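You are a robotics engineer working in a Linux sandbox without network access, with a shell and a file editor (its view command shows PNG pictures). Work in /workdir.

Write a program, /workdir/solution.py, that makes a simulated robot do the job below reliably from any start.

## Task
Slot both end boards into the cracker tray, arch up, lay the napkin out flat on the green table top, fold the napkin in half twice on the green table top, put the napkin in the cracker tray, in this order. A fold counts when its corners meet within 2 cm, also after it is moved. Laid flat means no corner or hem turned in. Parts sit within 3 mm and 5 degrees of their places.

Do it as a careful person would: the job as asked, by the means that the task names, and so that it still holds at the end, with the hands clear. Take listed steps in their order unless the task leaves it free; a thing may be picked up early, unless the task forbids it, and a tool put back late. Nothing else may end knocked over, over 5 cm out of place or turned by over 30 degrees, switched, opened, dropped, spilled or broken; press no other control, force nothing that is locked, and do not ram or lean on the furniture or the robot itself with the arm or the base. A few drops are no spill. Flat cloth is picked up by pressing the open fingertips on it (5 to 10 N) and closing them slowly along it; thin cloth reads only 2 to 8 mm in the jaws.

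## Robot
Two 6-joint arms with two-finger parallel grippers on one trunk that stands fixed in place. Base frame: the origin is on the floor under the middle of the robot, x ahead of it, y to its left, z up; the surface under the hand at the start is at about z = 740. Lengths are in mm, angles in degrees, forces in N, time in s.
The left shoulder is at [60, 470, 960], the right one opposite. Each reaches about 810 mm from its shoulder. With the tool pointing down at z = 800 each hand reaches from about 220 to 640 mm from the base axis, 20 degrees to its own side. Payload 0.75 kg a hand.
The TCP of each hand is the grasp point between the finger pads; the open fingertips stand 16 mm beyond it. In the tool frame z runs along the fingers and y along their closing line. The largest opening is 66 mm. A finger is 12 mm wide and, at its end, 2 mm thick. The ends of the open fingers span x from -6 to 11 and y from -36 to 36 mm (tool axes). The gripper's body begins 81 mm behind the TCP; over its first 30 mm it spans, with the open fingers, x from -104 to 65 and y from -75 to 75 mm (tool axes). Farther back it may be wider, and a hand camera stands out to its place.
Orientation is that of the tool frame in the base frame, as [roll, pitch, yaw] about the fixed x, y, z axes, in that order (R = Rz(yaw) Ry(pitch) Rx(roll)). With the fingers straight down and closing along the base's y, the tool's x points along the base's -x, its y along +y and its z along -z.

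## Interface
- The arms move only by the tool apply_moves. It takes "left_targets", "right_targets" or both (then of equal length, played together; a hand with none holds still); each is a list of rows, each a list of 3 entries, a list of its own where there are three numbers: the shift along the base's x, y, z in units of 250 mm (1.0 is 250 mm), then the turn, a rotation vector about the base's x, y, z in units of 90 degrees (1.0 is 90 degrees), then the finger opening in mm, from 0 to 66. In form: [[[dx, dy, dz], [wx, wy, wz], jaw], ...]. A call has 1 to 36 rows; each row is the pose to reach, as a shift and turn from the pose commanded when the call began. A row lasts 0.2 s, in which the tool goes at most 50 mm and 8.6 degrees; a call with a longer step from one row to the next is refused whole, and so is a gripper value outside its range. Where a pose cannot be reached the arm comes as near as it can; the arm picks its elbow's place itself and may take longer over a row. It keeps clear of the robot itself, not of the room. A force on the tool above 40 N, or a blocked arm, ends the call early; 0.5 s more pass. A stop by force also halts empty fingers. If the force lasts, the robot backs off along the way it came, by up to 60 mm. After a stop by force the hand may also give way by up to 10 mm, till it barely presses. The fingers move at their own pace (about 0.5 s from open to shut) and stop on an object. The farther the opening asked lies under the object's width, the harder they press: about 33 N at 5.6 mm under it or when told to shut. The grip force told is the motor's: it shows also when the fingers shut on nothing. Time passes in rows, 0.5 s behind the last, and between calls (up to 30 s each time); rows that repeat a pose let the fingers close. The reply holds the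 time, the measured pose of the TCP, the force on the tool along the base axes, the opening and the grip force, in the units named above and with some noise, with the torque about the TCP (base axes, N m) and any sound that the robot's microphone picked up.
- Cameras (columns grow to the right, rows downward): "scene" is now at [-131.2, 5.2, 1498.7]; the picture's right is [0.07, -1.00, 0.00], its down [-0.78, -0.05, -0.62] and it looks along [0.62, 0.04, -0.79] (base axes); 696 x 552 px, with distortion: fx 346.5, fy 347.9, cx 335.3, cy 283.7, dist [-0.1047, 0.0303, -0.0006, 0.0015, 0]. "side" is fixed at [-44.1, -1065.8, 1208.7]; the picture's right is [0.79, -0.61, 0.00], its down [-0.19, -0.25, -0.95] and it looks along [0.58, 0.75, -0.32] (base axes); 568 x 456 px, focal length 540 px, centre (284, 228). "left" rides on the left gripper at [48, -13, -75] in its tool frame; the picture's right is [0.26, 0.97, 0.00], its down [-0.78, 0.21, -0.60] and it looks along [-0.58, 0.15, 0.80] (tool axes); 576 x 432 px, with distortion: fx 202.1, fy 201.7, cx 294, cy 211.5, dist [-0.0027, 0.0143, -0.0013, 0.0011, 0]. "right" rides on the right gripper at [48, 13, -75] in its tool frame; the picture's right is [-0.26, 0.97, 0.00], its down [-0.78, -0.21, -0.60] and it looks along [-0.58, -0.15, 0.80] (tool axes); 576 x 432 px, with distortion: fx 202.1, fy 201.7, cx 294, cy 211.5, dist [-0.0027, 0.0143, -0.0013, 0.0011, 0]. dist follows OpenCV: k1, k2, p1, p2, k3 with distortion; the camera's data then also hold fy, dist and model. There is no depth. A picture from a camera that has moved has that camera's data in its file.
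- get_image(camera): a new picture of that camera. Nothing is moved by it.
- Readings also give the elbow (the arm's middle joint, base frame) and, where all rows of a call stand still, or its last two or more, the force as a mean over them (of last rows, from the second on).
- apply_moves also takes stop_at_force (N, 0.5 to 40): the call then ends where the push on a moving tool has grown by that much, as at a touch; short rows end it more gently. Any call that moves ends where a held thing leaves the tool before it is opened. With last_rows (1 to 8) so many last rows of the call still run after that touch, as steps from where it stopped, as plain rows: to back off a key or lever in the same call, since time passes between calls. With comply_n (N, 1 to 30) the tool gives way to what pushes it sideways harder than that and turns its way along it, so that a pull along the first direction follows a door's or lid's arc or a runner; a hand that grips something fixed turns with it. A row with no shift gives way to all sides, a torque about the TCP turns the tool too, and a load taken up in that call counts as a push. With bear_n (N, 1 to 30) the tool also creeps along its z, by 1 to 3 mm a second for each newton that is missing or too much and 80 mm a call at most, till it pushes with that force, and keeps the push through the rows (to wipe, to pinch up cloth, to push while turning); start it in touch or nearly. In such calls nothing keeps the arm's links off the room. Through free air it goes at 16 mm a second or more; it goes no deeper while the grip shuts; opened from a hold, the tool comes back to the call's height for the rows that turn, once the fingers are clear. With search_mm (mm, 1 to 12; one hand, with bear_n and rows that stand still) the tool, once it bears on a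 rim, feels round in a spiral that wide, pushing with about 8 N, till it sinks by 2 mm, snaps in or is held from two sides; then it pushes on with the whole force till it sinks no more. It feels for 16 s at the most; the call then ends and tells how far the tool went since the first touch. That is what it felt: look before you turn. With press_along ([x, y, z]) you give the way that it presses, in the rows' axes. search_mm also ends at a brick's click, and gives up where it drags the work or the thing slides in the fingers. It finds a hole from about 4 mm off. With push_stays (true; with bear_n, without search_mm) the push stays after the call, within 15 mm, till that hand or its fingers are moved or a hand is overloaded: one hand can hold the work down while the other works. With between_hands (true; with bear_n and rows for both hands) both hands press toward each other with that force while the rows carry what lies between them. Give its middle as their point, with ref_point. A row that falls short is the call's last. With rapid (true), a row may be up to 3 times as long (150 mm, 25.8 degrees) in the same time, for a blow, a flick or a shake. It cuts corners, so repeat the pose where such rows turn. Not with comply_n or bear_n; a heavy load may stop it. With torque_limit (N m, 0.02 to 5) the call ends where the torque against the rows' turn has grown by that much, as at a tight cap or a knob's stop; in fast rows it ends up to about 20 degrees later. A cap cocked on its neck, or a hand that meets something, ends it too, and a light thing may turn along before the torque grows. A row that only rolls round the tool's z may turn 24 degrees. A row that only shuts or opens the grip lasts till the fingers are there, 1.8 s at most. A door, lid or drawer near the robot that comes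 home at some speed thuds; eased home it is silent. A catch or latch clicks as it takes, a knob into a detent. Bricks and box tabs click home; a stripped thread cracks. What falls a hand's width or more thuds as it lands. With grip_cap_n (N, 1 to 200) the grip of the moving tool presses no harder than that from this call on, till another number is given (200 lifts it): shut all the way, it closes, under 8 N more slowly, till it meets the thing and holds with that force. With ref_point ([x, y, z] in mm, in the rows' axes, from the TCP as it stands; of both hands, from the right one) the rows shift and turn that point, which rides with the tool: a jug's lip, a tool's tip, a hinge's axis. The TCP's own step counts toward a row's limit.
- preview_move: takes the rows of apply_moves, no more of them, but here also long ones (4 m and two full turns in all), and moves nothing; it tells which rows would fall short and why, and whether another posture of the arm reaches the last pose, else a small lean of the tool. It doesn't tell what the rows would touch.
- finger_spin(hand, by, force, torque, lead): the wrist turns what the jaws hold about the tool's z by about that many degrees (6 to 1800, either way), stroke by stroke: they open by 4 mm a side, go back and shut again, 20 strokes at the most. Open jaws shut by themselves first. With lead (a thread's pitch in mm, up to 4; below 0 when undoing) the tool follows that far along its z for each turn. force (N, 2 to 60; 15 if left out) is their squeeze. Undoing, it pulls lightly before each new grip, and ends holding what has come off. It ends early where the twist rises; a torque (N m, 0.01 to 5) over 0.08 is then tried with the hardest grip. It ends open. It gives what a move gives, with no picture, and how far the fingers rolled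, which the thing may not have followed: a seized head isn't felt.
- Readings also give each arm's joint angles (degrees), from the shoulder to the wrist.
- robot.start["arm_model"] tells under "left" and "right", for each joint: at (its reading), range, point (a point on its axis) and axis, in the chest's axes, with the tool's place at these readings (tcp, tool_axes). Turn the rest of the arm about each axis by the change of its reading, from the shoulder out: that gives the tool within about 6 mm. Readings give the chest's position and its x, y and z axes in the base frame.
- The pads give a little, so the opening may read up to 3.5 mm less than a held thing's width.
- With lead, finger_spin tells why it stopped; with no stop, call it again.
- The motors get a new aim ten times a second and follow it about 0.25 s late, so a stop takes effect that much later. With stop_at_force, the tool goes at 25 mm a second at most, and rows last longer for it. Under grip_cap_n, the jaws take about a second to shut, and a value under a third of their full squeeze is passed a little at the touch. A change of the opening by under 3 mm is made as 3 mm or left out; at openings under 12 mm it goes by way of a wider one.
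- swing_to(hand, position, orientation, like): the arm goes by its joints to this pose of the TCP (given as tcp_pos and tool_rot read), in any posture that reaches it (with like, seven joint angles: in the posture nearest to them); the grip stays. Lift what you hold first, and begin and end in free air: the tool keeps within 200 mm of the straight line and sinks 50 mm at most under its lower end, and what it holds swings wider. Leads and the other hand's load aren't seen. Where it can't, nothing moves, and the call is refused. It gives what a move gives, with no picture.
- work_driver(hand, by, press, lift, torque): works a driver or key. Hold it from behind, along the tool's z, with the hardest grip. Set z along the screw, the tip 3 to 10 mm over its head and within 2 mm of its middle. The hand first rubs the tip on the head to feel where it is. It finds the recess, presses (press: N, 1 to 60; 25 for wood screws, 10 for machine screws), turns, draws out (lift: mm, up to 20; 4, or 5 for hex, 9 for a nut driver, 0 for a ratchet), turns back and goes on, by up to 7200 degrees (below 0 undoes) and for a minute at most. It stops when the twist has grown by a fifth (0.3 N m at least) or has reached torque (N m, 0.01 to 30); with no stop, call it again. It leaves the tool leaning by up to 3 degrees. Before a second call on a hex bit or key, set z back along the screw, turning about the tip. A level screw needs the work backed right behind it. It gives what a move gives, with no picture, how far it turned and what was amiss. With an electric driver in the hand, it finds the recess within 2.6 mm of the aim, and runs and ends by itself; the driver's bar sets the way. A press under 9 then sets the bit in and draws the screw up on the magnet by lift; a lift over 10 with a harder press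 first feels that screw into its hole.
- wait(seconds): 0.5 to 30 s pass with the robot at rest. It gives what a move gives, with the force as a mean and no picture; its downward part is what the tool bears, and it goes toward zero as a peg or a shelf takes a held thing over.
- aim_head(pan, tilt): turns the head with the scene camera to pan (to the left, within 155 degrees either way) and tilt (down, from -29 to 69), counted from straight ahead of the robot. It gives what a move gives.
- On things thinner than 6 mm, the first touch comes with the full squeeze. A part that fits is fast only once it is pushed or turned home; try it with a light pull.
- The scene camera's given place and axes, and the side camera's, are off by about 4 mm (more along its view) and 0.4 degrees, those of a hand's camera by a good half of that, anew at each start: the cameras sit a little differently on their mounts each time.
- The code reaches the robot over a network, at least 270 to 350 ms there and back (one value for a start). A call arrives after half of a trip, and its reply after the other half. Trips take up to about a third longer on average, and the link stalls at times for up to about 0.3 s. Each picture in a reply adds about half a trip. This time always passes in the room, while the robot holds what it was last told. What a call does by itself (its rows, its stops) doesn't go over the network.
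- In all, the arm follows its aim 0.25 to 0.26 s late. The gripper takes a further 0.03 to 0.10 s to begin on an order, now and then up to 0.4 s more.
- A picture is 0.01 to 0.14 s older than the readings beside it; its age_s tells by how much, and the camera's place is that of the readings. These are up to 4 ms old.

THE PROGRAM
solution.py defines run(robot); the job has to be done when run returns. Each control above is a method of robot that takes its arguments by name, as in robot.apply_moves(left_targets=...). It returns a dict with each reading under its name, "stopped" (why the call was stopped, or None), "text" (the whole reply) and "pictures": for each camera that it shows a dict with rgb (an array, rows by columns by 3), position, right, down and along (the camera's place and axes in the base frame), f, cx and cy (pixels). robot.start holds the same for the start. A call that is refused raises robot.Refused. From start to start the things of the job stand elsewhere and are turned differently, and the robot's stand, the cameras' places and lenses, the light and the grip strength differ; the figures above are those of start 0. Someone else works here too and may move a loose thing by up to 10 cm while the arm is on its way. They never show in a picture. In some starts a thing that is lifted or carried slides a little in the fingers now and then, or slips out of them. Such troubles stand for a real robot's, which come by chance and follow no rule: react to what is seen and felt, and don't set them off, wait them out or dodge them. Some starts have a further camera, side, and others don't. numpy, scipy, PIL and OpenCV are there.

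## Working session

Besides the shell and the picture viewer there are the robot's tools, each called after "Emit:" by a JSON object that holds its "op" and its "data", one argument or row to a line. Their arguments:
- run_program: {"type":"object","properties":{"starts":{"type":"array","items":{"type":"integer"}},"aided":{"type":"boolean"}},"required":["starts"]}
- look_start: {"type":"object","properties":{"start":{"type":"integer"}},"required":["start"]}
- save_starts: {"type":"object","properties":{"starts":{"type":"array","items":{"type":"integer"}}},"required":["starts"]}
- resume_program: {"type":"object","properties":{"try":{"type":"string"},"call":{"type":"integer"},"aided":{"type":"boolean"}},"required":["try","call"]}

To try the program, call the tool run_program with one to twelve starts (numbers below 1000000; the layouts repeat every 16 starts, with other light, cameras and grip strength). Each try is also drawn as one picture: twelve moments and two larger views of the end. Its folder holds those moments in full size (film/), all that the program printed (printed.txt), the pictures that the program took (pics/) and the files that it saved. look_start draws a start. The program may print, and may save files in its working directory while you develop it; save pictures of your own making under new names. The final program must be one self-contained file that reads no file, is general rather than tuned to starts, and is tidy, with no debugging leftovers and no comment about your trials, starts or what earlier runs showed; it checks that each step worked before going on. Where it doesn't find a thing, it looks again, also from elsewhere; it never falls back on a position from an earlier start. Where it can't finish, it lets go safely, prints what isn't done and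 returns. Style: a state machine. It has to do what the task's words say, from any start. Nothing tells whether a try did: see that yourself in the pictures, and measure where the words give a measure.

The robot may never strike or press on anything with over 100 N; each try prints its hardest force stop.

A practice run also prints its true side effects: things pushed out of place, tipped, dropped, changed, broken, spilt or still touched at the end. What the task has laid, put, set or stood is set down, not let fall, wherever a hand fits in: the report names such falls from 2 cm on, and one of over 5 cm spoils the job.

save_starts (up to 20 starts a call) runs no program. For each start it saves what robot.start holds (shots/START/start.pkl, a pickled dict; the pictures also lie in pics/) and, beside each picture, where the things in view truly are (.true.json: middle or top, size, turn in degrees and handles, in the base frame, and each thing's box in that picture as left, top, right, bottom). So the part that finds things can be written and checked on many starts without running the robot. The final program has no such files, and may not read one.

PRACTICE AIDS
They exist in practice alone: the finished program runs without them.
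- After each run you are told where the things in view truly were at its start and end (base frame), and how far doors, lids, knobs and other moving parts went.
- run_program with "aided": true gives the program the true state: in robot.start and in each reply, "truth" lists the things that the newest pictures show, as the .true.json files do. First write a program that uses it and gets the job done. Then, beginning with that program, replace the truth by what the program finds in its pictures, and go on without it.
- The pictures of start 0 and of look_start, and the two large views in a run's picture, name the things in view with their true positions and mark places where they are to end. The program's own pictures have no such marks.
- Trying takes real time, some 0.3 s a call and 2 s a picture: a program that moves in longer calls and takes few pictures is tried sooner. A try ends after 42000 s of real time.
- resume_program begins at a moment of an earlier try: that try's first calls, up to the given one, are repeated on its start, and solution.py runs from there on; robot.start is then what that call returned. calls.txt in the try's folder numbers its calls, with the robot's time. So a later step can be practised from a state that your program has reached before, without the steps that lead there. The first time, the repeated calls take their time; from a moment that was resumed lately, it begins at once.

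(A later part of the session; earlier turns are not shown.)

```bash
cd /workdir; cat src/d_survey.py; cut -c1-200 runs/061_start42/dev.txt | head -20
```

```text
# ---------------------------------------------------------------- the things, and finding them

WALL_TOP, TRAY_FLOOR, SLOT_Y, TRAY_INSIDE = 42.0, 8.0, 116.0, 104.0
BOARD_HALF, BOARD_HEIGHT, RACK_FLOOR, RACK_PITCH = 114.0, 58.0, 6.0, 22.0


def tray_parts():
    parts = [box([-125, 125], [-128, 128], [0, TRAY_FLOOR])]
    for sx in (1, -1):
        parts.append(box([115 * sx, 125 * sx], [-128, 128], [0, WALL_TOP]))
        for sy in (1, -1):
            for back, face, lip in ((128, 121.9, 123.9), (104, 110.1, 108.1)):
                xs = [107 * sx, 116 * sx]
                parts.append(np.vstack([box(xs, [back * sy, face * sy], [1, WALL_TOP - 6]),
                                        box(xs, [back * sy, lip * sy], [WALL_TOP])]))
    return parts


TRAY = Solid(tray_parts())
BOARD = Solid([np.vstack([box([-BOARD_HALF, BOARD_HALF], [-5, 5], [0, 36]),
                          box([-50, 50], [-5, 5], [BOARD_HEIGHT])])], 4.0)
RACK = Solid([box([-60, 60], [-38, 38], [0, RACK_FLOOR])]
             + [box([-60, 60], ys, [0, 18]) for ys in ([-38, -28.3], [-15.7, 15.7], [28.3, 38])])


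class Chart:
    """A level grid over the table, with rows along x and columns along y."""

    def __init__(self, x=(150, 1000), y=(-700, 750), cell=3.0):
        self.origin, self.cell = np.array([x[0], y[0]], float), cell
        self.x, self.y = np.meshgrid(np.arange(*x, cell), np.arange(*y, cell), indexing="ij")

    def pixels(self, shot, z):
        points = np.c_[self.x.ravel(), self.y.ravel(), np.full(self.x.size, z)]
        return shot.pixels(points).reshape(*self.x.shape, 2)

    def place(self, cells, z=TABLE_Z):
        """Base-frame points of (row, column) pairs."""
        cells = np.asarray(cells, float)
        return np.concatenate([self.origin + cells * self.cell, np.full(cells.shape[:-1] + (1,), z)], axis=-1)

    def cells(self, points):
        return (np.asarray(points, float)[..., :2] - self.origin) / self.cell

    def value(self, image, points):
        return ndimage.map_coordinates(np.asarray(image, np.float32), self.cells(points).T, order=1)

    def polygon(self, points):
        """The cells within the convex hull of these points."""
        mask = np.zeros(self.x.shape, np.uint8)
        cv2.fillConvexPoly(mask, cv2.convexHull(np.round(self.cells(points)[:, ::-1] * 16).astype(np.int32)), 1, shift=4)
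        return mask > 0


def patches(mask):
    """The connected parts of a mask, the largest first."""
    labels, count = ndimage.label(mask)
    sizes = np.bincount(labels.ravel(), minlength=count + 1)[1:]
    return [labels == k + 1 for k in np.argsort(-sizes)[:8]]


def green_likeness(shot):
    sunlight = 0.3 * np.clip(shot.yellow, 0, 0.2) + 0.1 * np.clip(shot.light - 1.15, 0, 0.3)
    return (np.clip((0.11 + sunlight - shot.red) / 0.04, 0, 1) * np.clip((shot.light - 0.3) / 0.1, 0, 1)
            * np.clip((shot.yellow + 0.2) / 0.06, 0, 1))


def table_region(shot, chart):
    """The bare green on the chart, and the whole table top that it spans."""
    pixels = chart.pixels(shot, TABLE_Z)
    green = ndimage.binary_opening((shot.sample(green_likeness(shot), pixels) > 0.5) & shot.clear(pixels), iterations=2)
    parts = patches(green)
    if not parts:
        raise Setback("the green table top is not in view")
    green = np.any([p for p in parts if p.sum() > 0.03 * parts[0].sum()], axis=0)
    corners = cv2.boxPoints(cv2.minAreaRect(np.argwhere(green).astype(np.float32)))
    return green, chart.polygon(chart.place(corners))


def on_table(T, shift=15.0, twist=5.0):
    """A frame that is free to slide and turn on the table."""
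    return Frame(pose([T[0, 3], T[1, 3], TABLE_Z], rot_z(yaw_of(T))), Play([shift, shift, 0], [0, 0, twist]))


def best_fit(shots, candidates, others=(), **options):
    """Fits each candidate list of bodies, leaving the cameras as they were; returns the best list and its agreement."""
    cameras, results = [shot.frame for shot in shots], []
    for bodies in candidates:
        for shot, camera in zip(shots, cameras):
            shot.frame = Frame(camera.world, camera.play and Play(camera.play.spread[:3], camera.play.spread[3:]))
        results.append((fit(shots, bodies, others, **options).mean(), bodies))
    for shot, camera in zip(shots, cameras):
        shot.frame = camera
    score, bodies = max(results, key=lambda result: result[0])
    return bodies, score


def rectangles(chart, votes, length, width, yaws):
    """(score, pose) of the best place at each yaw for a rectangle with votes inside it and none round it."""
    found, size = [], math.ceil((math.hypot(length, width) / 2 + 35) / chart.cell)
    for yaw in yaws:
        grid = np.stack(np.mgrid[-size:size + 1, -size:size + 1], axis=-1) * chart.cell @ rot_z(yaw)[:2, :2]
        beyond = (np.abs(grid) - [length / 2, width / 2]).max(axis=-1)
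        stencil = np.where(beyond < 0, 1.0, np.where(beyond < 23, -1.2, 0)).astype(np.float32)
        score = cv2.filter2D(votes.astype(np.float32), -1, stencil, borderType=cv2.BORDER_CONSTANT)
        found.append((score.max(), pose(chart.place(np.unravel_index(score.argmax(), score.shape)), rot_z(yaw))))
    return sorted(found, key=lambda item: -item[0])


def slot_pose(side):
    """A seated board in the tray's axes; side is -1 or 1 along the tray's y."""
    return pose([0, side * SLOT_Y, TRAY_FLOOR])


def tray_bodies(T, seated):
    """The tray near this pose, with boards in these slots."""
    frame = on_table(T)
    return [Body(TRAY, frame)] + [
        Body(BOARD, Frame(slot_pose(side), Play([0.7, 0.7, 0.2], [1, 0.1, 0.1]), frame)) for side in seated]


def find_tray(shot, seated=()):
    """The tray's pose from a picture of the whole table, or None."""
    chart = Chart(cell=5.0)
    table = ndimage.binary_dilation(table_region(shot, chart)[1], iterations=2)
    pixels = chart.pixels(shot, TABLE_Z + 20)
    votes = np.where(shot.clear(pixels), (shot.sample(wood_likeness(shot), pixels) - 0.5) * table, 0)
    T = rectangles(chart, votes, 254, 254, range(0, 90, 5))[0][1]
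    quarters = (0, 90, 180, 270) if len(seated) == 1 else (0, 90)
    candidates = [tray_bodies(T @ pose(rotation=rot_z(quarter)), seated) for quarter in quarters]
    bodies, score = best_fit([shot], candidates, outline=(10, 6, 3), edge=(2, 1.5))
    return bodies[0].frame.world if score > 0.5 else None


def seated_boards(shot, tray):
    """The slots of the tray at this pose in which the picture shows a board."""
    seated = []
    for side in (-1, 1):
        bodies = tray_bodies(tray, [side])
        if best_fit([shot], [bodies[1:]], bodies[:1], edge=(2, 1.5))[1] > 0.6:
            seated.append(side)
    return seated


def rack_bodies(T, sides):
    """The rack near this pose, with a board in these of its slots (-1 and 1 along its y)."""
    frame = on_table(T, 20, 8)
    return [Body(RACK, frame)] + [
        Body(BOARD, Frame(pose([0, side * RACK_PITCH, RACK_FLOOR]), Play([8, 0.7, 0.1], [2, 0.1, 0.3]), frame))
        for side in sides]


def find_rack(shot, sides, tray):
    """The bodies of the rack and its boards (its y points away from the robot) beside the tray's, or None."""
    chart = Chart(cell=4.0)
    pixels = chart.pixels(shot, TABLE_Z + 35)
    table = table_region(shot, chart)[1] & ~chart.polygon(apply(tray[0].frame.world, box([-135, 135], [-140, 140], [0])))
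    votes = np.where(shot.clear(pixels), np.where(table, shot.sample(board_likeness(shot), pixels), 0) - 0.35, 0)
    candidates = []
    for _, T in rectangles(chart, votes, 215, 10 + 40 * len(sides), range(-180, 0, 6))[:2]:
        candidates += [rack_bodies(T @ pose([0, off - RACK_PITCH * np.mean(sides), 0]), sides) for off in (-10, 0, 10)]
    bodies, score = best_fit([shot], candidates, tray, outline=(8, 5, 3), edge=(2, 1.5))
    return bodies if score > 0.45 else None


def measure_mount(shot, arm):
    """Where the hand's camera sits, from the fingers' outline in its picture."""
    camera, hidden = shot.frame, shot.hidden
    shot.frame, shot.hidden = Frame(camera.guess, Play([1.6, 1.6, 3.0])), np.zeros_like(hidden)
    blades = [Body(Solid([part], 2.0, above=-14.0), Frame(pose())) for part in finger_parts([BLADE], arm.gap)]
    score = fit([shot], blades, outline=(14, 8, 4), edge=(2.5, 2), likeness=finger_likeness).mean()
    change, shot.frame, shot.hidden = shot.frame.play.change[:3], camera, hidden
    return change if score > 0.45 else None


def calibrate(rig, scene, views, tray):
    """Finds joint offsets and camera mounts from views of the tray; views are (arm, joint readings, shot, mount)."""
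    joints = {arm: [Play(0, np.eye(3)[axis] * spread) for axis, spread in zip(JOINT_AXES, (1.2, 0.6, 0.6, 3, 2, 3))]
              for arm in (rig.left, rig.right)}
    seen = {arm: [m for a, _, _, m in views if a is arm and m is not None] for arm in joints}
    mounts = {arm: (pose(np.median(seen[arm], axis=0)), Play([0.5, 0.5, 0.8], 0.25)) if seen[arm]
              else (pose(), Play([1.6, 1.6, 3.0], 0.25)) for arm in joints}
    body = Body(TRAY, on_table(tray))
    targets = []
    for arm, q, shot, _ in views:
        targets.append(shot.frame.world)
        links = [pose(SHOULDER[arm.name], rot_z(q[0])), pose((0, 0, 0), rot_y(q[1])), pose(UPPER_ARM, rot_y(q[2])),
                 pose(UP * FOREARM, rot_z(q[3])), pose((0, 0, 0), rot_y(q[4])), pose((0, 0, 0), rot_z(q[5]))]
        frame = None
        for link, play in zip(links, joints[arm]):
            frame = Frame(link, play, frame)
        hand = Frame(pose(UP * WRIST_TO_TCP), Play(0.5, 0.2), frame)
        shot.frame = Frame(shot.frame.guess @ mounts[arm][0], mounts[arm][1], hand)
    scene.frame = Frame(scene.frame.guess, Play([2.5, 2.5, 5.0], 0.3))
    shots = [shot for _, _, shot, _ in views]
    measures = []
    for shot, target in zip(shots, targets):
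        chain, shot.frame = shot.frame, Frame(target)
        measures.append(Edges(shot, body, [body]))
        measures[-1].seek_edge(2)
        shot.frame = chain
    for scale in (30, 8, 2):
        adjust(measures, scale)
    fit([scene], [Body(TRAY, Frame(body.frame.world))], outline=(5, 3), edge=())
    scores = fit([scene] + shots, [body], edge=(2, 1.5))
    if scores.min() < 0.4:
        raise Setback("the views of the tray do not agree")
    for arm in joints:
        arm.offsets = np.array([play.change[3 + axis] for axis, play in zip(JOINT_AXES, joints[arm])])
        arm.mount = mounts[arm][0] @ mounts[arm][1].matrix
    rig.head_error, rig.head_doubt = scene.frame.play.matrix, (1.0, 0.12)
    return body.frame.world
[0 t0 r0] ===== orient
[16 t35 r121] SETBACK in calibrate the views of the tray do not agree
[16 t35 r121] SETBACK in orient the views of the tray do not agree
[16 t35 r121] ===== orient
[31 t67 r214] SETBACK in calibrate the views of the tray do not agree
[31 t67 r214] SETBACK in orient the views of the tray do not agree
[31 t67 r214] ===== orient
[46 t99 r303] SETBACK in calibrate the views of the tray do not agree
[46 t99 r303] SETBACK in orient the views of the tray do not agree
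[46 t99 r303] ===== give_up
```

```bash
cd /workdir; ls; wc -l src/*; cat build.sh; cat src/j_job.py
```

```text
build.sh
dev
pics
runs
shots
solution.py
src
src_024
src_ctx12
src_ctx17
src_ctx18
start0
v
   122 src/a_geom.py
   289 src/b_fit.py
   269 src/c_robot.py
   214 src/d_survey.py
   206 src/e_reach.py
   222 src/f_boards.py
   166 src/g_cloth.py
   362 src/h_plans.py
   165 src/i_hands.py
   326 src/j_job.py
  2341 total
#!/bin/bash
# build.sh            -> final program;  build.sh dev/x.py ... -> with harness and experiment
cd /workdir
if [ $# -eq 0 ]; then cat src/[a-z]_*.py > solution.py; else cat src/[a-z]_*.py dev/harness.py "$@" > solution.py; fi
python3 -m py_compile solution.py && rm -rf __pycache__; wc -l solution.py


# ---------------------------------------------------------------- the job

STEPS = ("slot both end boards into the tray", "lay the napkin out flat", "fold the napkin twice", "put the napkin in the tray")
GAZES = ((0.0, 52.0), (-12.0, 55.0), (12.0, 49.0))

# Per state: how often it may be entered, and the state that follows a setback in it.
STATES = {
    "orient": (3, "orient"), "fetch_board": (8, "count_boards"), "seat_board": (10, "count_boards"),
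    "count_boards": (14, "count_boards"), "spread": (90, "set_down"), "drag": (10, "set_down"), "hang": (24, "set_down"),
    "smooth": (45, "set_down"), "fold": (8, "set_down"), "check_fold": (30, "set_down"), "aim": (14, "set_down"),
    "stow": (10, "set_down"), "inspect": (10, "inspect"), "retrieve": (6, "set_down"), "set_down": (24, "set_down"),
    "give_up": (2, "give_up")}


class Job:
    """The state machine: each state is a method that returns the name of the next."""

    def __init__(self, robot):
        self.rig = Rig(robot)
        self.arms = self.left, self.right = self.rig.left, self.rig.right
        self.joiner, self.hands = Joiner(self.rig, self.right), Hands(self.rig)
        self.steps_done, self.visits, self.setbacks, self.gaze = 0, dict.fromkeys(STATES, 0), dict.fromkeys(STATES, 0), 0
        self.tray, self.seated, self.slot, self.rack_moved = None, [], None, pose()
        self.table, self.cloth, self.home, self.goal = None, None, None, None
        self.leading, self.pulled, self.open_corner, self.aims = np.zeros(3), [], None, 0

    def run(self):
        state = "orient"
        while state != "done":
            state = self.step(state)
        print("Not done: " + "; ".join(STEPS[self.steps_done:]) if self.steps_done < len(STEPS) else "The job is done.")

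    def step(self, state):
        limit, recovery = STATES[state]
        self.visits[state] += 1
        if self.visits[state] > limit:
            return "done" if state == "give_up" else "give_up"
        try:
            return getattr(self, state)()
        except Setback as setback:
            print(f"{state}: {setback}")
            self.setbacks[state] += 1
            return recovery

    # ------------------------------------------------------------ looking

    @property
    def tray_pose(self):
        return self.tray[0].frame.world

    def search(self, find, name):
        """What find makes of a scene picture; as long as that is None, the head looks from another direction."""
        for _ in GAZES:
            found = find(self.rig.look())
            if found is not None:
                return found
            self.gaze = (self.gaze + 1) % len(GAZES)
            self.rig.call("aim_head", pan=GAZES[self.gaze][0], tilt=GAZES[self.gaze][1])
        raise Setback(f"{name} is not to be seen")

    def track_tray(self, shot):
        """Brings the tray's place up to date; returns the picture if that shows it."""
        if self.tray is not None:
            tray = tray_bodies(self.tray_pose, self.seated)
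            if best_fit([shot], [tray], outline=(5, 3), edge=(2, 1.5))[1] > 0.55:
                self.tray = tray
                return shot
        T = find_tray(shot, self.seated)
        if T is None:
            return None
        self.tray = tray_bodies(T, self.seated)
        return shot

    def view_napkin(self):
        """Looks at the table with the hands out of the way; the cloth is None if the napkin is all in the tray."""
        def find(shot):
            table = self.track_tray(shot) and Table(shot, self.tray_pose)
            return table if table and (table.cloth is not None or table.stowed is not None) else None

        self.rig.park(*self.arms)
        self.table = self.search(find, "the napkin")
        self.cloth = None if self.table.cloth is None else Cloth(self.table)
        self.home = free_middle(self.table)
        return self.table, self.cloth

    def orient(self):
        """Finds the tray, and calibrates both arms and all cameras on it."""
        rig, left, right = self.rig, self.left, self.right
        rig.park(left, right)
        rig.call("aim_head", pan=GAZES[self.gaze][0], tilt=GAZES[self.gaze][1])
        self.search(self.track_tray, "the tray")
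        tray = self.tray_pose
        middle, views = tray[:3, 3] + UP * 20, []
        for group in ([(right, middle + [-80, -40, 350], 180, 8), (left, [380, 330, 1000], 90, 52)],
                      [(right, middle + [-60, 230, 260], 90, 48)],
                      [(right, middle + [40, -120, 280], 90, 0), (left, [450, 150, 1000], 45, 50)],
                      [(right, middle + [-100, -200, 300], 230, 45), (left, [330, 20, 1000], 100, 45)]):
            rig.travel({arm: arm.nearest(viewing_pose(middle, np.array(eye), yaw, slant)) for arm, eye, yaw, slant in group})
            for arm, *_ in group:
                shot = rig.look(arm, 15, 5)
                mount = measure_mount(shot, arm)
                if fit([shot], [Body(TRAY, Frame(tray))], outline=(40, 30, 20, 10, 5)).min() > 0.5:
                    views.append((arm, arm.q.copy(), shot, mount))
        rig.park(left, right)
        self.tray = tray_bodies(calibrate(rig, rig.look(), views, tray), ())
        return "fetch_board"

    # ------------------------------------------------------------ the boards

    def fetch_board(self):
        """Takes the nearest board out of the rack."""
        def find(shot):
            rack = self.track_tray(shot) and find_rack(shot, [-1, 1][len(self.seated):], self.tray)
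            return rack and (rack, Table(shot, self.tray_pose))

        self.rig.park(self.right)
        rack, table = self.search(find, "the rack")
        self.slot = max({-1, 1} - set(self.seated), key=lambda side: apart(self.tray_pose @ slot_pose(side), rack[0].frame.world)[0])
        rack = self.joiner.take(rack, *plan_fetch(self.right, rack, self.tray, self.slot), self.tray)
        move, T = plan_pull(self.right, rack, self.joiner.grip, self.tray, table, self.rack_moved)
        if not np.allclose(move, pose()):
            self.joiner.pull(T)
            self.rack_moved = self.rack_moved @ move
        self.joiner.lift()
        return "seat_board"

    def seat_board(self):
        """Slots the board in the hand into the tray."""
        ways = ways_to_seat(self.right, self.right.pose, self.joiner.grip, self.tray, self.slot)
        if not ways:
            raise Setback("the slot is out of reach")
        tray = self.joiner.seat(self.tray, ways[0][1], self.seated)
        self.seated.append(self.slot)
        self.tray = tray_bodies(tray[0].frame.world, self.seated)
        return self.after_boards()

    def count_boards(self):
        """After a setback: goes on with a board that is still in the fingers, or else looks which slots are filled."""
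        if self.joiner.grip is not None and self.joiner.holds():
            self.joiner.lift()
            self.search(self.track_tray, "the tray")
            return "seat_board"
        self.joiner.back_off()
        self.rig.park(self.right)
        self.seated = seated_boards(self.search(self.track_tray, "the tray"), self.tray_pose)
        self.tray = tray_bodies(self.tray_pose, self.seated)
        return self.after_boards()

    def after_boards(self):
        if len(self.seated) < 2:
            return "fetch_board"
        self.steps_done = 1
        return "spread"

    # ------------------------------------------------------------ laying the napkin flat

    def spread(self):
        """Looks at the napkin and decides how to get it flat."""
        table, cloth = self.view_napkin()
        self.steps_done, self.open_corner, self.goal = 1, None, self.home
        if cloth is None or table.stowed is not None and cloth.share < 0.3:
            return "retrieve"
        flaws = cloth.flaws(table.near)
        if flaws < 1.1 + 0.15 * len(self.pulled) + 0.05 * self.visits["hang"]:
            self.steps_done = 2
            return "fold"
        if cloth.nearly_open and len(self.pulled) < 3 and flaws < 6.5 - 1.5 * len(self.pulled):
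            return "smooth"
        return "drag" if np.linalg.norm(cloth.middle - self.home) > 130 else "hang"

    def drag(self):
        """Slides the napkin over the table by its foremost part, which also loosens a heap."""
        strokes = plan_drag(self.table, self.cloth, self.arms, self.goal)
        if strokes is None:
            raise Setback("the napkin is out of reach")
        self.hands.draw(strokes)
        self.leading = np.zeros(3)
        return "spread"

    def hang(self):
        """Lifts the napkin by the ends of its most hem-like edge, stretches it and lays it out."""
        margin = CORNER_INSET + 5 * self.setbacks["hang"] % 15
        plan = plan_hang(self.table, self.cloth, self.arms, self.home, self.leading, margin)
        if plan is None:
            self.goal = self.home + [0, 160, 0]
            return "drag"
        poses, way = plan
        self.pulled = []
        self.hands.take(poses)
        paths = plan_lift(self.table, self.pair(), self.home)
        if paths is None:
            raise Setback("the napkin cannot be lifted")
        self.hands.follow(paths, speed=130, hold=2)
        self.hands.stretch(self.left, self.right)
        lay, paths = plan_opening(self.table, self.pair(), self.home, way)
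        self.hands.lay_out(paths, lay.travel)
        self.leading = lay.travel
        return "spread"

    def pair(self):
        return Pair({arm: arm.pose for arm in self.arms})

    def smooth(self):
        """Pulls the hem straight that needs it most, with the fingertips on its two corners."""
        plan = plan_smoothing(self.table, self.cloth, self.arms, self.pulled)
        if plan is None:
            return "hang"
        self.pulled.append(plan[1])
        self.hands.draw(plan[0])
        return "spread"

    # ------------------------------------------------------------ folding and stowing

    def fold(self):
        """Lifts the napkin by its middle line and lays it down doubled; then swings one end of the crease onto the other."""
        left, right = self.arms
        plan = plan_fold(self.table, self.arms, self.cloth.corners, self.tray_pose)
        if plan is None or self.setbacks["fold"] % 3 == 2:
            self.setbacks["fold"] += plan is not None
            return "hang"
        poses, lay, paths = plan
        self.hands.take(poses)
        self.hands.lay_fold(paths)
        other_end = right.tip
        self.hands.release([right], 14 * lay.travel)
        self.rig.park(right)
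        swing = swing_path(self.table, left, left.pose, other_end, lay.travel)
        if swing is None:
            raise Setback("the second fold is out of reach")
        self.hands.follow(swing, 0, -3, speed=100)
        self.hands.follow(swing, -3, None, speed=100)
        self.hands.release([left], 14 * lay.travel)
        self.open_corner, self.aims = -unit(lay.travel + lay.across), 0
        return "check_fold"

    def check_fold(self):
        """Looks whether the napkin is a neat quarter, and whether the corner where its four corners lie points to the tray."""
        _, cloth = self.view_napkin()
        if cloth is None or not cloth.folded:
            print("The napkin does not lie neatly folded; laying it out again.")
            return "spread"
        self.steps_done = 3
        corner, self.open_corner = cloth.corner_toward(self.open_corner)
        ready = (Haul(self.tray_pose, cloth.middle).direction @ self.open_corner > math.cos(math.radians(22))
                 and tray_distance(self.tray_pose, corner) > 22)
        return "stow" if ready or self.aims >= 3 else "aim"

    def aim(self):
        """Turns the folded napkin so that its open corner points to the tray."""
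        self.aims += 1
        plan = plan_twist(self.table, self.arms, self.cloth, self.open_corner, self.tray_pose)
        if plan is None:
            raise Setback("the folded napkin is out of reach")
        self.hands.twist(*plan)
        self.open_corner = rot_z(tool_yaw(plan[2]) - tool_yaw(plan[1])) @ self.open_corner
        return "check_fold"

    def stow(self):
        """Takes the folded napkin by all four corners at once and draws it over the rim into the tray."""
        arm, middle = self.right, self.cloth.middle
        corner, outward = self.cloth.corner_toward(self.open_corner)
        T = plan_bite(self.table, arm, corner, outward, Haul(self.tray_pose, middle))
        if T is None:
            self.open_corner = None if self.aims >= 3 else self.open_corner
            return "aim" if self.aims < 3 else "hang"
        self.hands.bite(arm, T, corner, outward)
        thickness = arm.gap
        self.track_tray(self.rig.look())
        path = Haul(self.tray_pose, middle).path(arm, arm.pose)
        if path is None:
            raise Setback("the tray is out of reach with the napkin")
        self.open_corner = None
        for first, last in ((0, -2), (-2, None)):
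            self.hands.follow({arm: path}, first, last, speed=90)
            if arm.gap < thickness - LAYER_GAP:
                raise Setback("a layer of the napkin slipped from the fingers")
        self.hands.release([arm])
        return "inspect"

    def inspect(self):
        """Looks whether the napkin lies in the tray."""
        table, cloth = self.view_napkin()
        if table.stowed is None or cloth is not None and cloth.share > 0.03:
            print("The napkin is not all in the tray; laying it out again.")
            return "spread"
        self.steps_done = 4
        return "done"

    # ------------------------------------------------------------ recovery

    def retrieve(self):
        """Pinches the napkin where it lies in the tray, to lay it back on the table."""
        depth = depth_in(self.table.stowed & self.table.chart.polygon(apply(self.tray_pose, box([-70, 70], [-70, 70], [0]))))
        point = self.table.chart.place(np.unravel_index(depth.argmax(), depth.shape))
        stances = [stance for along in (0, 45, 90, 135)
                   for stance in self.table.stances(self.right, point, along + 20 * self.visits["retrieve"], level=TRAY_FLOOR)]
        if not stances:
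            raise Setback("the napkin is out of reach in the tray")
        self.hands.take({self.right: min(stances, key=lambda stance: stance[0])[1]})
        return "set_down"

    def set_down(self):
        """Lays what the hands still hold of the napkin on the free table, and frees them."""
        holding = [arm for arm in self.arms if holds_cloth(arm)]
        if holding and (max(arm.tip[2] for arm in holding) > TABLE_Z + 70 or tray_distance(self.tray_pose, holding[0].tip) < 1):
            self.open_corner = None
            self.hands.rise([arm for arm in self.arms if arm not in holding and arm.tip[2] < TABLE_Z + 30])
            self.rig.park(*(arm for arm in self.arms if arm not in holding))
            self.rig.move(plan_setting_down(self.table, holding, self.home), speed=110)
        self.hands.release([arm for arm in self.arms if arm in holding or arm.tip[2] < TABLE_Z + 30])
        return "spread" if self.open_corner is None else "check_fold"

    def give_up(self):
        """Puts down what the hands hold and takes them clear."""
        if self.joiner.grip is not None and self.joiner.holds():
            self.joiner.stand_in(self.tray)
        elif self.table is not None:
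            self.set_down()
        self.rig.park(*self.arms)
        return "done"


def run(robot):
    Job(robot).run()
```

```bash
cd /workdir; cat src/h_plans.py
```

```text
# ---------------------------------------------------------------- plans for the napkin

CORNER_INSET, HEM_INSET, CREASE_AHEAD, BITE_DEPTH = 15.0, 13.0, 15.0, 20.0
WHOLE_HANG, HALF_HANG, WHOLE_SPAN = 290.0, 155.0, 298.0
DRAW_GAP, HEM_DRAW, HEM_LEAD = 36.0, 40.0, 35.0
HALF_DIAGONAL = SIDE / 4 * math.sqrt(2)

# The second fold: degrees that the swung half has yet to go, and degrees by which it stands up from the table.
SWING = ((165, 13), (150, 14), (135, 14), (120, 14), (105, 16), (90, 20), (75, 26), (60, 33), (45, 40), (30, 40),
         (20, 40), (10, 40), (0, 40), (0, 28), (0, 16), (0, 4))


class Lay:
    """A way to lay down cloth that hangs from the hands: they come down while they draw it along the table."""

    def __init__(self, end, line, way, run):
        self.end, self.line, self.way, self.run = np.array([end[0], end[1], TABLE_Z]), line, way, run
        self.across, self.travel = heading(line), heading(line + 90 * way)

    def rectangle(self, width, length):
        """Points round the patch of table that reaches back from the hands' last place."""
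        u, v = np.meshgrid(np.linspace(-length, 0, 13), np.linspace(-width / 2, width / 2, 13))
        rim = (np.abs(v) == width / 2) | (u == 0) | (u == -length)
        return self.end + u[rim, None] * self.travel + v[rim, None] * self.across

    def descent(self, length, low):
        """Marks (way still to go, height) for the point between the hands, from hanging free to this low one."""
        first, second = np.array([[self.run, length + 12], [self.run - 45, length - 18]])
        return [first, second, (second + low) / 2, low]

    def fold_course(self):
        return self.places(self.descent(HALF_HANG, (max(self.run - 1.3 * HALF_HANG - 30, 12), 15)) + [(0, 6)])

    def hem_course(self):
        """For cloth held near its leading end: the hands set it down short of its place and then draw it on."""
        short = HEM_LEAD + HEM_DRAW
        return self.places(self.descent(WHOLE_HANG, (short - 4, 20)) + [(short, 3), (HEM_LEAD, 3)])

    def places(self, marks):
        return [self.end - back * self.travel + UP * height for back, height in marks]


class Pair:
    """Two hands that hold cloth between them, and how each is turned to the line from right to left."""

    def __init__(self, poses, ease=2.0):
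        self.poses, self.ease = poses, ease
        left, right = (tip_of(T) for _, T in sorted(poses.items(), key=lambda item: item[0].name))
        self.middle, self.line, self.span = (left + right) / 2, bearing(left - right), np.linalg.norm((left - right)[:2])

    def station(self, middle, line=None):
        swing = 0.0 if line is None else wrap(line - self.line)
        half = heading(self.line + swing) * (self.span - self.ease) / 2
        return {arm: (middle + (half if arm.name == "left" else -half) + UP * arm.floor, tool_yaw(T) + swing)
                for arm, T in self.poses.items()}

    def outward(self, arm):
        return heading(self.line) * (1 if arm.name == "left" else -1)


def strain(lay, span, height, lead=0.0):
    """A cost that grows as the hands get toward the end of their reach in a lay."""
    cost = 0.0
    for middle, easy in ((lay.end - lead * lay.travel, 640), (lay.end - lay.run * lay.travel, 770 - 0.15 * height)):
        for name, sign in (("left", 0.5), ("right", -0.5)):
            cost += (max(math.dist((middle + sign * span * lay.across)[:2], SHOULDER[name][:2]) - easy, 0) / 35) ** 2
    return cost


def lays(table, width, length, lines, ways, runs, overhang):
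    """(cost, lay) of the lays that leave cloth of this size on the free table; overhang is the mm that cost 1."""
    ends = np.stack(np.meshgrid(np.arange(230, 700, 10.0), np.arange(-130, 300, 12.0), [0.0]), axis=-1).reshape(-1, 1, 3)
    front = max(table.near, NEAREST_TOUCH - 12)
    for line, way in itertools.product(lines, ways):
        shape = Lay((0, 0), line, way, 0)
        near, over = table.crowding(ends + shape.rectangle(width, length), 12, front + 8)
        costs = near / 6 + over / overhang + table.crowding(ends + shape.rectangle(width, 1), 0, front + 20)[1]
        swept = [table.crowding(ends + shape.rectangle(width, run), 4, PLATFORM_X + 22) for run in runs]
        swept = np.array([(near + over) / 10 + (max(runs) - run) / 35 for (near, over), run in zip(swept, runs)])
        costs = costs + swept.min(axis=0)
        for k in np.flatnonzero(costs < costs.min() + 6):
            yield costs[k], Lay(ends[k, 0], line, way, runs[swept[:, k].argmin()])


def lay_paths(table, pair, lay, course, lift=True, twist=0.0):
    """Paths that take held cloth to the start of a lay's course and along it, or None."""
    top = np.array([pair.middle[0], pair.middle[1], course[0][2]])
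    stations = [pair.station(pair.middle + UP * 30), pair.station(top)] if lift else []
    stations.append(pair.station((top + course[0]) / 2 + UP * 15, pair.line + wrap(lay.line - pair.line) / 2))
    return table.carry(pair.poses, stations + [pair.station(place, lay.line) for place in course], twist)


def best_lay(ranked, paths_of):
    """The best (lay, paths) of the first few (cost, lay) that are unlike each other, or None."""
    plans, tried = [], []
    for cost, lay in sorted(ranked, key=lambda item: item[0]):
        if len(tried) >= 30 or plans and (len(tried) >= 8 or min(plan[0] for plan in plans) < cost + 0.6):
            break
        if any(np.linalg.norm(lay.end - other.end) + 100 * np.linalg.norm(lay.travel - other.travel) < 22 for other in tried):
            continue
        tried.append(lay)
        paths = paths_of(lay)
        if paths:
            plans.append((cost + 0.7 * sum(askew(path[-1]) for path in paths.values()), lay, paths))
    return min(plans, key=lambda plan: plan[0])[1:] if plans else None


def free_middle(table):
    """The middle of the place where the napkin has most room to lie open within both arms' reach."""
    def cost(item):
        return item[0] + (np.linalg.norm(item[1].end - [400 + SIDE / 2, 50, TABLE_Z]) / 50) ** 2

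    lay = min(lays(table, SIDE + 20, SIDE, [90], [-1], [SIDE], 6), key=cost)[1]
    return lay.end - SIDE / 2 * lay.travel


def openings(table, home, way, span):
    """(cost, lay) of the lays that spread the whole napkin, toward the robot (way 1) or away from it."""
    return [(cost + (np.linalg.norm(lay.end - SIDE / 2 * lay.travel - home) / 45) ** 2
             + ((lay.line - 90) / 25) ** 2 + strain(lay, span, WHOLE_HANG, HEM_LEAD), lay)
            for cost, lay in lays(table, SIDE + 10, SIDE, (70, 80, 90, 100, 110), [way], (360, 385, 410), 8)]


def hem_first(table, paths, travel):
    """The paths of a hem course with the fingers pointing ahead while they come down, so that the hem lands ahead."""
    def pointing(arm, T):
        ahead = math.degrees(math.asin(T[:3, 2] @ travel))
        turned = (about_tips(T, np.cross(travel, UP) * max(lean - ahead, 0)) for lean in (26, 18, 10))
        return next((P for P in turned if arm.slack(P) > 3 and table.admits(P, 2)), T)

    return {arm: path[:-3] + [pointing(arm, T) for T in path[-3:-1]] + path[-2:] for arm, path in paths.items()}


def plan_opening(table, pair, home, way):
    """(lay, paths) that lay hanging cloth out open, in this way if it can be."""
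    for way in (way, -way):
        plan = best_lay(openings(table, home, way, pair.span),
                        lambda lay: lay_paths(table, pair, lay, lay.hem_course(), lift=False, twist=36))
        if plan:
            return plan[0], hem_first(table, plan[1], plan[0].travel)
    raise Setback("there is no room to lay the napkin out")


def plan_lift(table, pair, home):
    """Paths that lift held cloth off the table, with the hands side by side over its free middle; or None."""
    top = np.array([min(home[0], 420), min(home[1], 90), TABLE_Z + SIDE + 30])
    swing = wrap(90 - pair.line)
    return table.carry(pair.poses, [pair.station(pair.middle + UP * 30)] + [
        pair.station(pair.middle + (top - pair.middle) * [part ** 2, part ** 2, part], pair.line + swing * part ** 2)
        for part in (0.45, 0.75, 1.0)])


def plan_setting_down(table, holding, home):
    """Paths that lift held cloth clear of the tray and trail it down onto the table's free middle."""
    middle = np.mean([arm.tip for arm in holding], axis=0)
    top = np.array([middle[0], middle[1], max(middle[2], TABLE_Z + 300)])
    ways = [np.array([1.0, 0, 0]), np.array([0, -1.0, 0])][::1 if middle[1] > home[1] - 160 else -1]
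    for way, reach in itertools.product(ways, (1.0, 0.5, 0.0)):
        places = [home + way * ahead * reach + UP * height for ahead, height in ((90, top[2] - TABLE_Z), (-10, 150), (-110, 10))]
        paths = table.carry({arm: arm.pose for arm in holding}, [
            {arm: (arm.tip + place - middle, tool_yaw(arm.pose)) for arm in holding} for place in [top] + places])
        if paths:
            return paths
    return {arm: arm.nearest(shifted(arm.pose, UP * (TABLE_Z + LOW_THINGS + 10 - middle[2]))) for arm in holding}


def edge_grasps(table, cloth, arms, a, b, margin):
    """(cost, poses) to pinch the cloth at both ends of a stretch of its outline, for either order of the hands."""
    ends, found = [], []
    for tip, along in ((a, unit(b - a)), (b, unit(a - b))):
        spots = [(cloth.spot(tip, bearing(along) + 90 + skew, PINCH_GAP, margin), skew) for skew in (0, -15, 15, -30, 30, -50, 50)]
        ends.append((tip, along, [(spot, skew) for spot, skew in spots if spot is not None]))
    for order in (ends, ends[::-1]):
        if order[0][1][1] < 0.3:
            found.append(best_together({arm: [
                (0.5 * cost + (abs(skew) / 25) ** 1.5 + max(np.linalg.norm(spot - tip) - 44, 0) / 15, T) for spot, skew in spots
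                for cost, T in table.stances(arm, spot, bearing(along) + 90 + skew)]
                for arm, (tip, along, spots) in zip(arms, order)}, PINCH_GAP))
    return [grasp for grasp in found if grasp and Pair(grasp[1]).span > 110]


def plan_hang(table, cloth, arms, home, leading, margin):
    """(poses, way to lay) for the best edge to lift the napkin by; or None."""
    lay_cost = {way: min(cost for cost, _ in openings(table, home, way, WHOLE_SPAN)) for way in (1, -1)}
    plans = []
    for cost, a, b in cloth.edges(leading)[:8]:
        if plans and cost > min(plan[0] for plan in plans) - 0.3:
            break
        for effort, poses in edge_grasps(table, cloth, arms, a, b, margin):
            pair = Pair(poses)
            way = 1 if np.cross(b - a, UP) @ heading(pair.line + 90) > 0 else -1
            if plan_lift(table, pair, home):
                plans.append((cost + 0.4 * effort + 0.15 * (lay_cost[way] - min(lay_cost.values())), poses, way))
    return min(plans, key=lambda plan: plan[0])[1:] if plans else None


def plan_drag(table, cloth, arms, goal):
    """{arm: (first pose, shift)} for a stroke that slides the napkin toward a goal by its foremost part; or None."""
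    shift, options = goal - cloth.middle, []
    inner = cloth.points[table.chart.value(cloth.depth, cloth.points) > 16]
    for arm, ahead in itertools.product(arms, (200, 50, 0) if len(inner) else ()):
        start = inner[np.linalg.norm(inner - cloth.middle - ahead * unit(shift), axis=1).argmin()]
        for part in (1.0, 0.8, 0.6):
            found = table.strokes(arm, start, start + part * shift)
            options += [(cost + 10 * (1 - part) + (200 - ahead) / 150, {arm: (T, part * shift)}) for cost, T in found]
            if found:
                break
    return min(options, key=lambda option: option[0])[1] if options else None


def hem_pull(table, cloth, arms, hem):
    """(cost, strokes) that pull a hem straight and out to where it belongs, or None."""
    a, b, c, d = np.roll(cloth.corners, -hem, axis=0)
    peaks, along = np.roll(cloth.peaks, -hem, axis=0)[:2], unit(b - a + c - d)
    outward = np.cross(along, UP)
    starts = [cloth.spot(peak, 0, 0, 13) for peak in peaks]
    goals = (c + d) / 2 + SIDE * outward + np.outer([-1, 1], along) * (SIDE / 2 + 3)
    least = np.max((peaks - goals) @ outward)
    for extra in (28, 18, 8, -4, -20, -40):
        ends = goals + outward * max(extra, least)
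        shifts, found = ends - peaks, []
        if table.at(table.berth, ends).min() < 4 or ends[:, 0].min() < table.near + 4:
            continue
        for order in ([0, 1], [1, 0]):
            if unit(starts[order[0]] - starts[order[1]])[1] > -0.3:
                choice = best_together({arm: table.strokes(arm, starts[k], starts[k] + shifts[k])
                                        for arm, k in zip(arms, order)}, STROKE_GAP)
                if choice:
                    found.append((choice[0] + (28 - extra) / 10, {arm: (choice[1][arm], shifts[k]) for arm, k in zip(arms, order)}))
        if found:
            return min(found, key=lambda option: option[0])
    return None


def plan_smoothing(table, cloth, arms, pulled):
    """(strokes, outward direction) for the hem that most needs pulling, given the directions pulled so far; or None."""
    plans = []
    for hem in range(4):
        a, b, c, d = np.roll(cloth.peaks, -hem, axis=0)
        outward = unit(a + b - c - d)
        pull = hem_pull(table, cloth, arms, hem)
        if pull and max(np.linalg.norm(shift) for _, shift in pull[1].values()) > 10:
            drawn = sum(shift @ outward for _, shift in pull[1].values())
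            gain = (1.5 * max(SIDE - math.dist(a, b), 0) + cloth.ragged[hem] + 0.4 * abs(cloth.skew)
                    + 0.5 * min(max(2 * SIDE - math.dist(a, d) - math.dist(b, c), 0), 0.6 * drawn))
            plans.append((pull[0] - gain * 0.35 ** sum(outward @ old > 0.7 for old in pulled), pull[1], outward))
    return min(plans, key=lambda plan: plan[0])[1:] if plans else None


def fold_grasp(table, arms, ends):
    """The best (cost, poses) to pinch a line across the napkin near both ends, with wrist roll to spare in the left hand."""
    left_end, right_end = sorted(ends, key=lambda end: -end[1])
    inward, options = unit(right_end - left_end), {}
    for arm, end, sign in zip(arms, (left_end, right_end), (1, -1)):
        options[arm] = [(cost + (skew / 15) ** 2, T) for skew in (0, -12, 12, -24, 24) for cost, T in table.stances(
            arm, end + sign * inward * (HEM_INSET + PINCH_GAP / 2 * math.sin(math.radians(abs(skew)))), bearing(inward) + 90 + skew)
            if sign < 0 or T[:3, 0] @ inward > 0]
    return best_together(options, PINCH_GAP)


def swing_path(table, arm, T, other_end, travel):
    """The path, or None, on which a hand swings its end of a crease round by way of the hems onto the other end.

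    The half that goes along turns over on its diagonal. It is kept up toward the end, or it would drag the lying half.
    """
    centre = np.r_[((tip_of(T) + other_end) / 2 + CREASE_AHEAD * travel)[:2], TABLE_Z]
    home = (other_end - 4 * travel - centre) * [1, 1, 0]
    sweep = wrap(bearing(home) - bearing(tip_of(T) - centre))
    lever = unit(travel + unit((other_end - tip_of(T)) * [1, 1, 0]))
    stations = []
    for to_go, raised in SWING:
        part, (cosine, sine, _) = 1 - to_go / 180, heading(raised)
        spoke = home * (1 - 0.02 * min(1, 4 * math.sin(math.pi * part))) + (home @ lever) * (lever * (cosine - 1) + UP * sine)
        stations.append({arm: (centre + rot_z(sweep * (part - 1)) @ spoke + UP * arm.floor,
                               tool_yaw(T) + 180 * np.sign(sweep) * part)})
    return table.carry({arm: T}, stations)


def tray_distance(tray, points):
    """How far points lie from the tray's outline."""
    return np.linalg.norm(np.maximum(np.abs(apply(inverse(tray), points)[..., :2]) - [125, 128], 0), axis=-1)


def plan_fold(table, arms, corners, tray):
    """(grasp poses, lay, paths) that halve the napkin with the hems far, where the left hand can halve it again."""
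    left, right = arms
    middles = (corners + np.roll(corners, -1, axis=0)) / 2

    def handiness(lay):
        near_end = lay.end - lay.across * pair.span / 2
        centre = lay.end - lay.across * SIDE / 4 - lay.travel * (SIDE / 4 - CREASE_AHEAD)
        corner = np.array([max(centre[0], table.near + HALF_DIAGONAL + 10), centre[1] - HALF_DIAGONAL, TABLE_Z])
        gap = tray_distance(tray, corner) - 55
        return (max(gap / 70, -gap / 12) ** 2 + ((corner[0] - centre[0]) / 30) ** 2 + ((lay.line - 90) / 15) ** 2
                + (max(math.dist(near_end[:2], SHOULDER["left"][:2]) - 570, 0) / 14) ** 2
                + (max(math.dist(corner[:2], SHOULDER["right"][:2]) - 560, 0) / 40) ** 2
                + (wrap(lay.line - pair.line) / 50) ** 2 + strain(lay, pair.span, HALF_HANG))

    def paths_of(lay):
        paths = lay_paths(table, pair, lay, lay.fold_course())
        return paths and swing_path(table, left, paths[left][-1], tip_of(paths[right][-1]), lay.travel) and paths

    grasps = filter(None, (fold_grasp(table, arms, middles[[k, k + 2]]) for k in (0, 1)))
    for _, poses in sorted(grasps, key=lambda grasp: grasp[0] + abs(wrap(Pair(grasp[1]).line - 90)) / 20):
        pair = Pair(poses, ease=0.0)
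        plan = best_lay([(cost + handiness(lay), lay) for cost, lay in lays(
            table, pair.span + 30, HALF_HANG + 8, (80, 90, 100), [1], (200, 225), 1)], paths_of)
        if plan:
            return (poses, *plan)
    return None


class Haul:
    """The way of the folded napkin, drawn by one corner, over the tray's left side and along a diagonal of its floor."""

    def __init__(self, tray, centre):
        self.frame = pose(tray[:3, 3], rot_z(wrap(yaw_of(tray), 90) - 90))
        over_board = abs(self.frame[:3, 0] @ tray[:3, 1]) > 0.7
        self.rim = TRAY_FLOOR + BOARD_HEIGHT if over_board else WALL_TOP
        self.side = 1 if apply(inverse(self.frame), centre)[1] < 15 else -1
        self.direction = unit((self.place(-125, -52, 0) - centre) * [1, 1, 0])

    def place(self, inward, aside, height):
        return apply(self.frame, [inward, self.side * aside, height])

    def path(self, arm, T):
        """Poses from this one on, or None. The hand stays above the rim until little of the napkin is left outside."""
        marks = [(-125, -52, self.rim + 42, 0, 0), (-60, -50, self.rim + 62, 8, 0), (0, -18, self.rim + 62, 28, 0),
                 (46, 36, self.rim + 34, 40, 4), (70, 68, 42, 45, 8), (76, 76, TRAY_FLOOR + 4, 45, 10)]
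        poses = [tip_pose(self.place(inward, aside, height + arm.floor), yaw_of(self.frame) + self.side * yaw, lean)
                 for inward, aside, height, yaw, lean in marks]
        poses = [arm.nearest(P) for P in [shifted(blend(T, poses[0], 0.5), UP * 10)] + poses]
        return poses if min(map(arm.slack, poses)) > 0 else None


def plan_twist(table, arms, cloth, outward, tray):
    """(arm, first pose, last pose) for open fingertips that turn the folded napkin's open corner toward the tray; or None."""
    centre, places, found = cloth.corners.mean(axis=0), [], []
    for shift in itertools.product(range(-30, 31, 6), range(-30, 31, 6), [0]):
        direction = Haul(tray, centre + shift).direction
        corners = centre + shift + HALF_DIAGONAL * np.array([heading(bearing(direction) + 90 * k) for k in range(4)])
        gap = tray_distance(tray, corners[0]) - 50
        places.append((np.dot(table.crowding(corners, 8, table.near + 6), [0.2, 0.2]) + max(gap / 90, -gap / 8) ** 2
                       + (np.linalg.norm(shift) / 28) ** 2, np.array(shift), wrap(bearing(direction) - bearing(outward))))
    _, shift, angle = min(places, key=lambda place: place[0])
    for arm, yaw, lean in itertools.product(arms, range(0, 360, 15), (0, 10, 20)):
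        first, last = (touch_pose(centre + part * shift, yaw + part * angle, lean, None, WIDE_GAP) for part in (0, 1))
        slack = min(table.bears(arm, blend(first, last, part), WIDE_GAP) for part in (0, 0.5, 1))
        if slack > 0 and abs(arm.joints(first)[5] - arm.joints(last)[5]) < abs(angle) + 30:
            found.append((effort(arm, first, slack) + effort(arm, last, slack) + lean / 10, arm, first, last))
    return min(found, key=lambda option: option[0])[1:] if found else None


def plan_bite(table, arm, corner, outward, haul):
    """The pose with the open fingertips on either side of the napkin's corner from which it can be hauled; or None."""
    stances = table.stances(arm, corner - outward * BITE_DEPTH, bearing(outward) + 90, WIDE_GAP)
    for _, T in sorted(stances, key=lambda stance: stance[0]):
        if T[:3, 0] @ outward > 0 and haul.path(arm, T):
            return T
    return None
```

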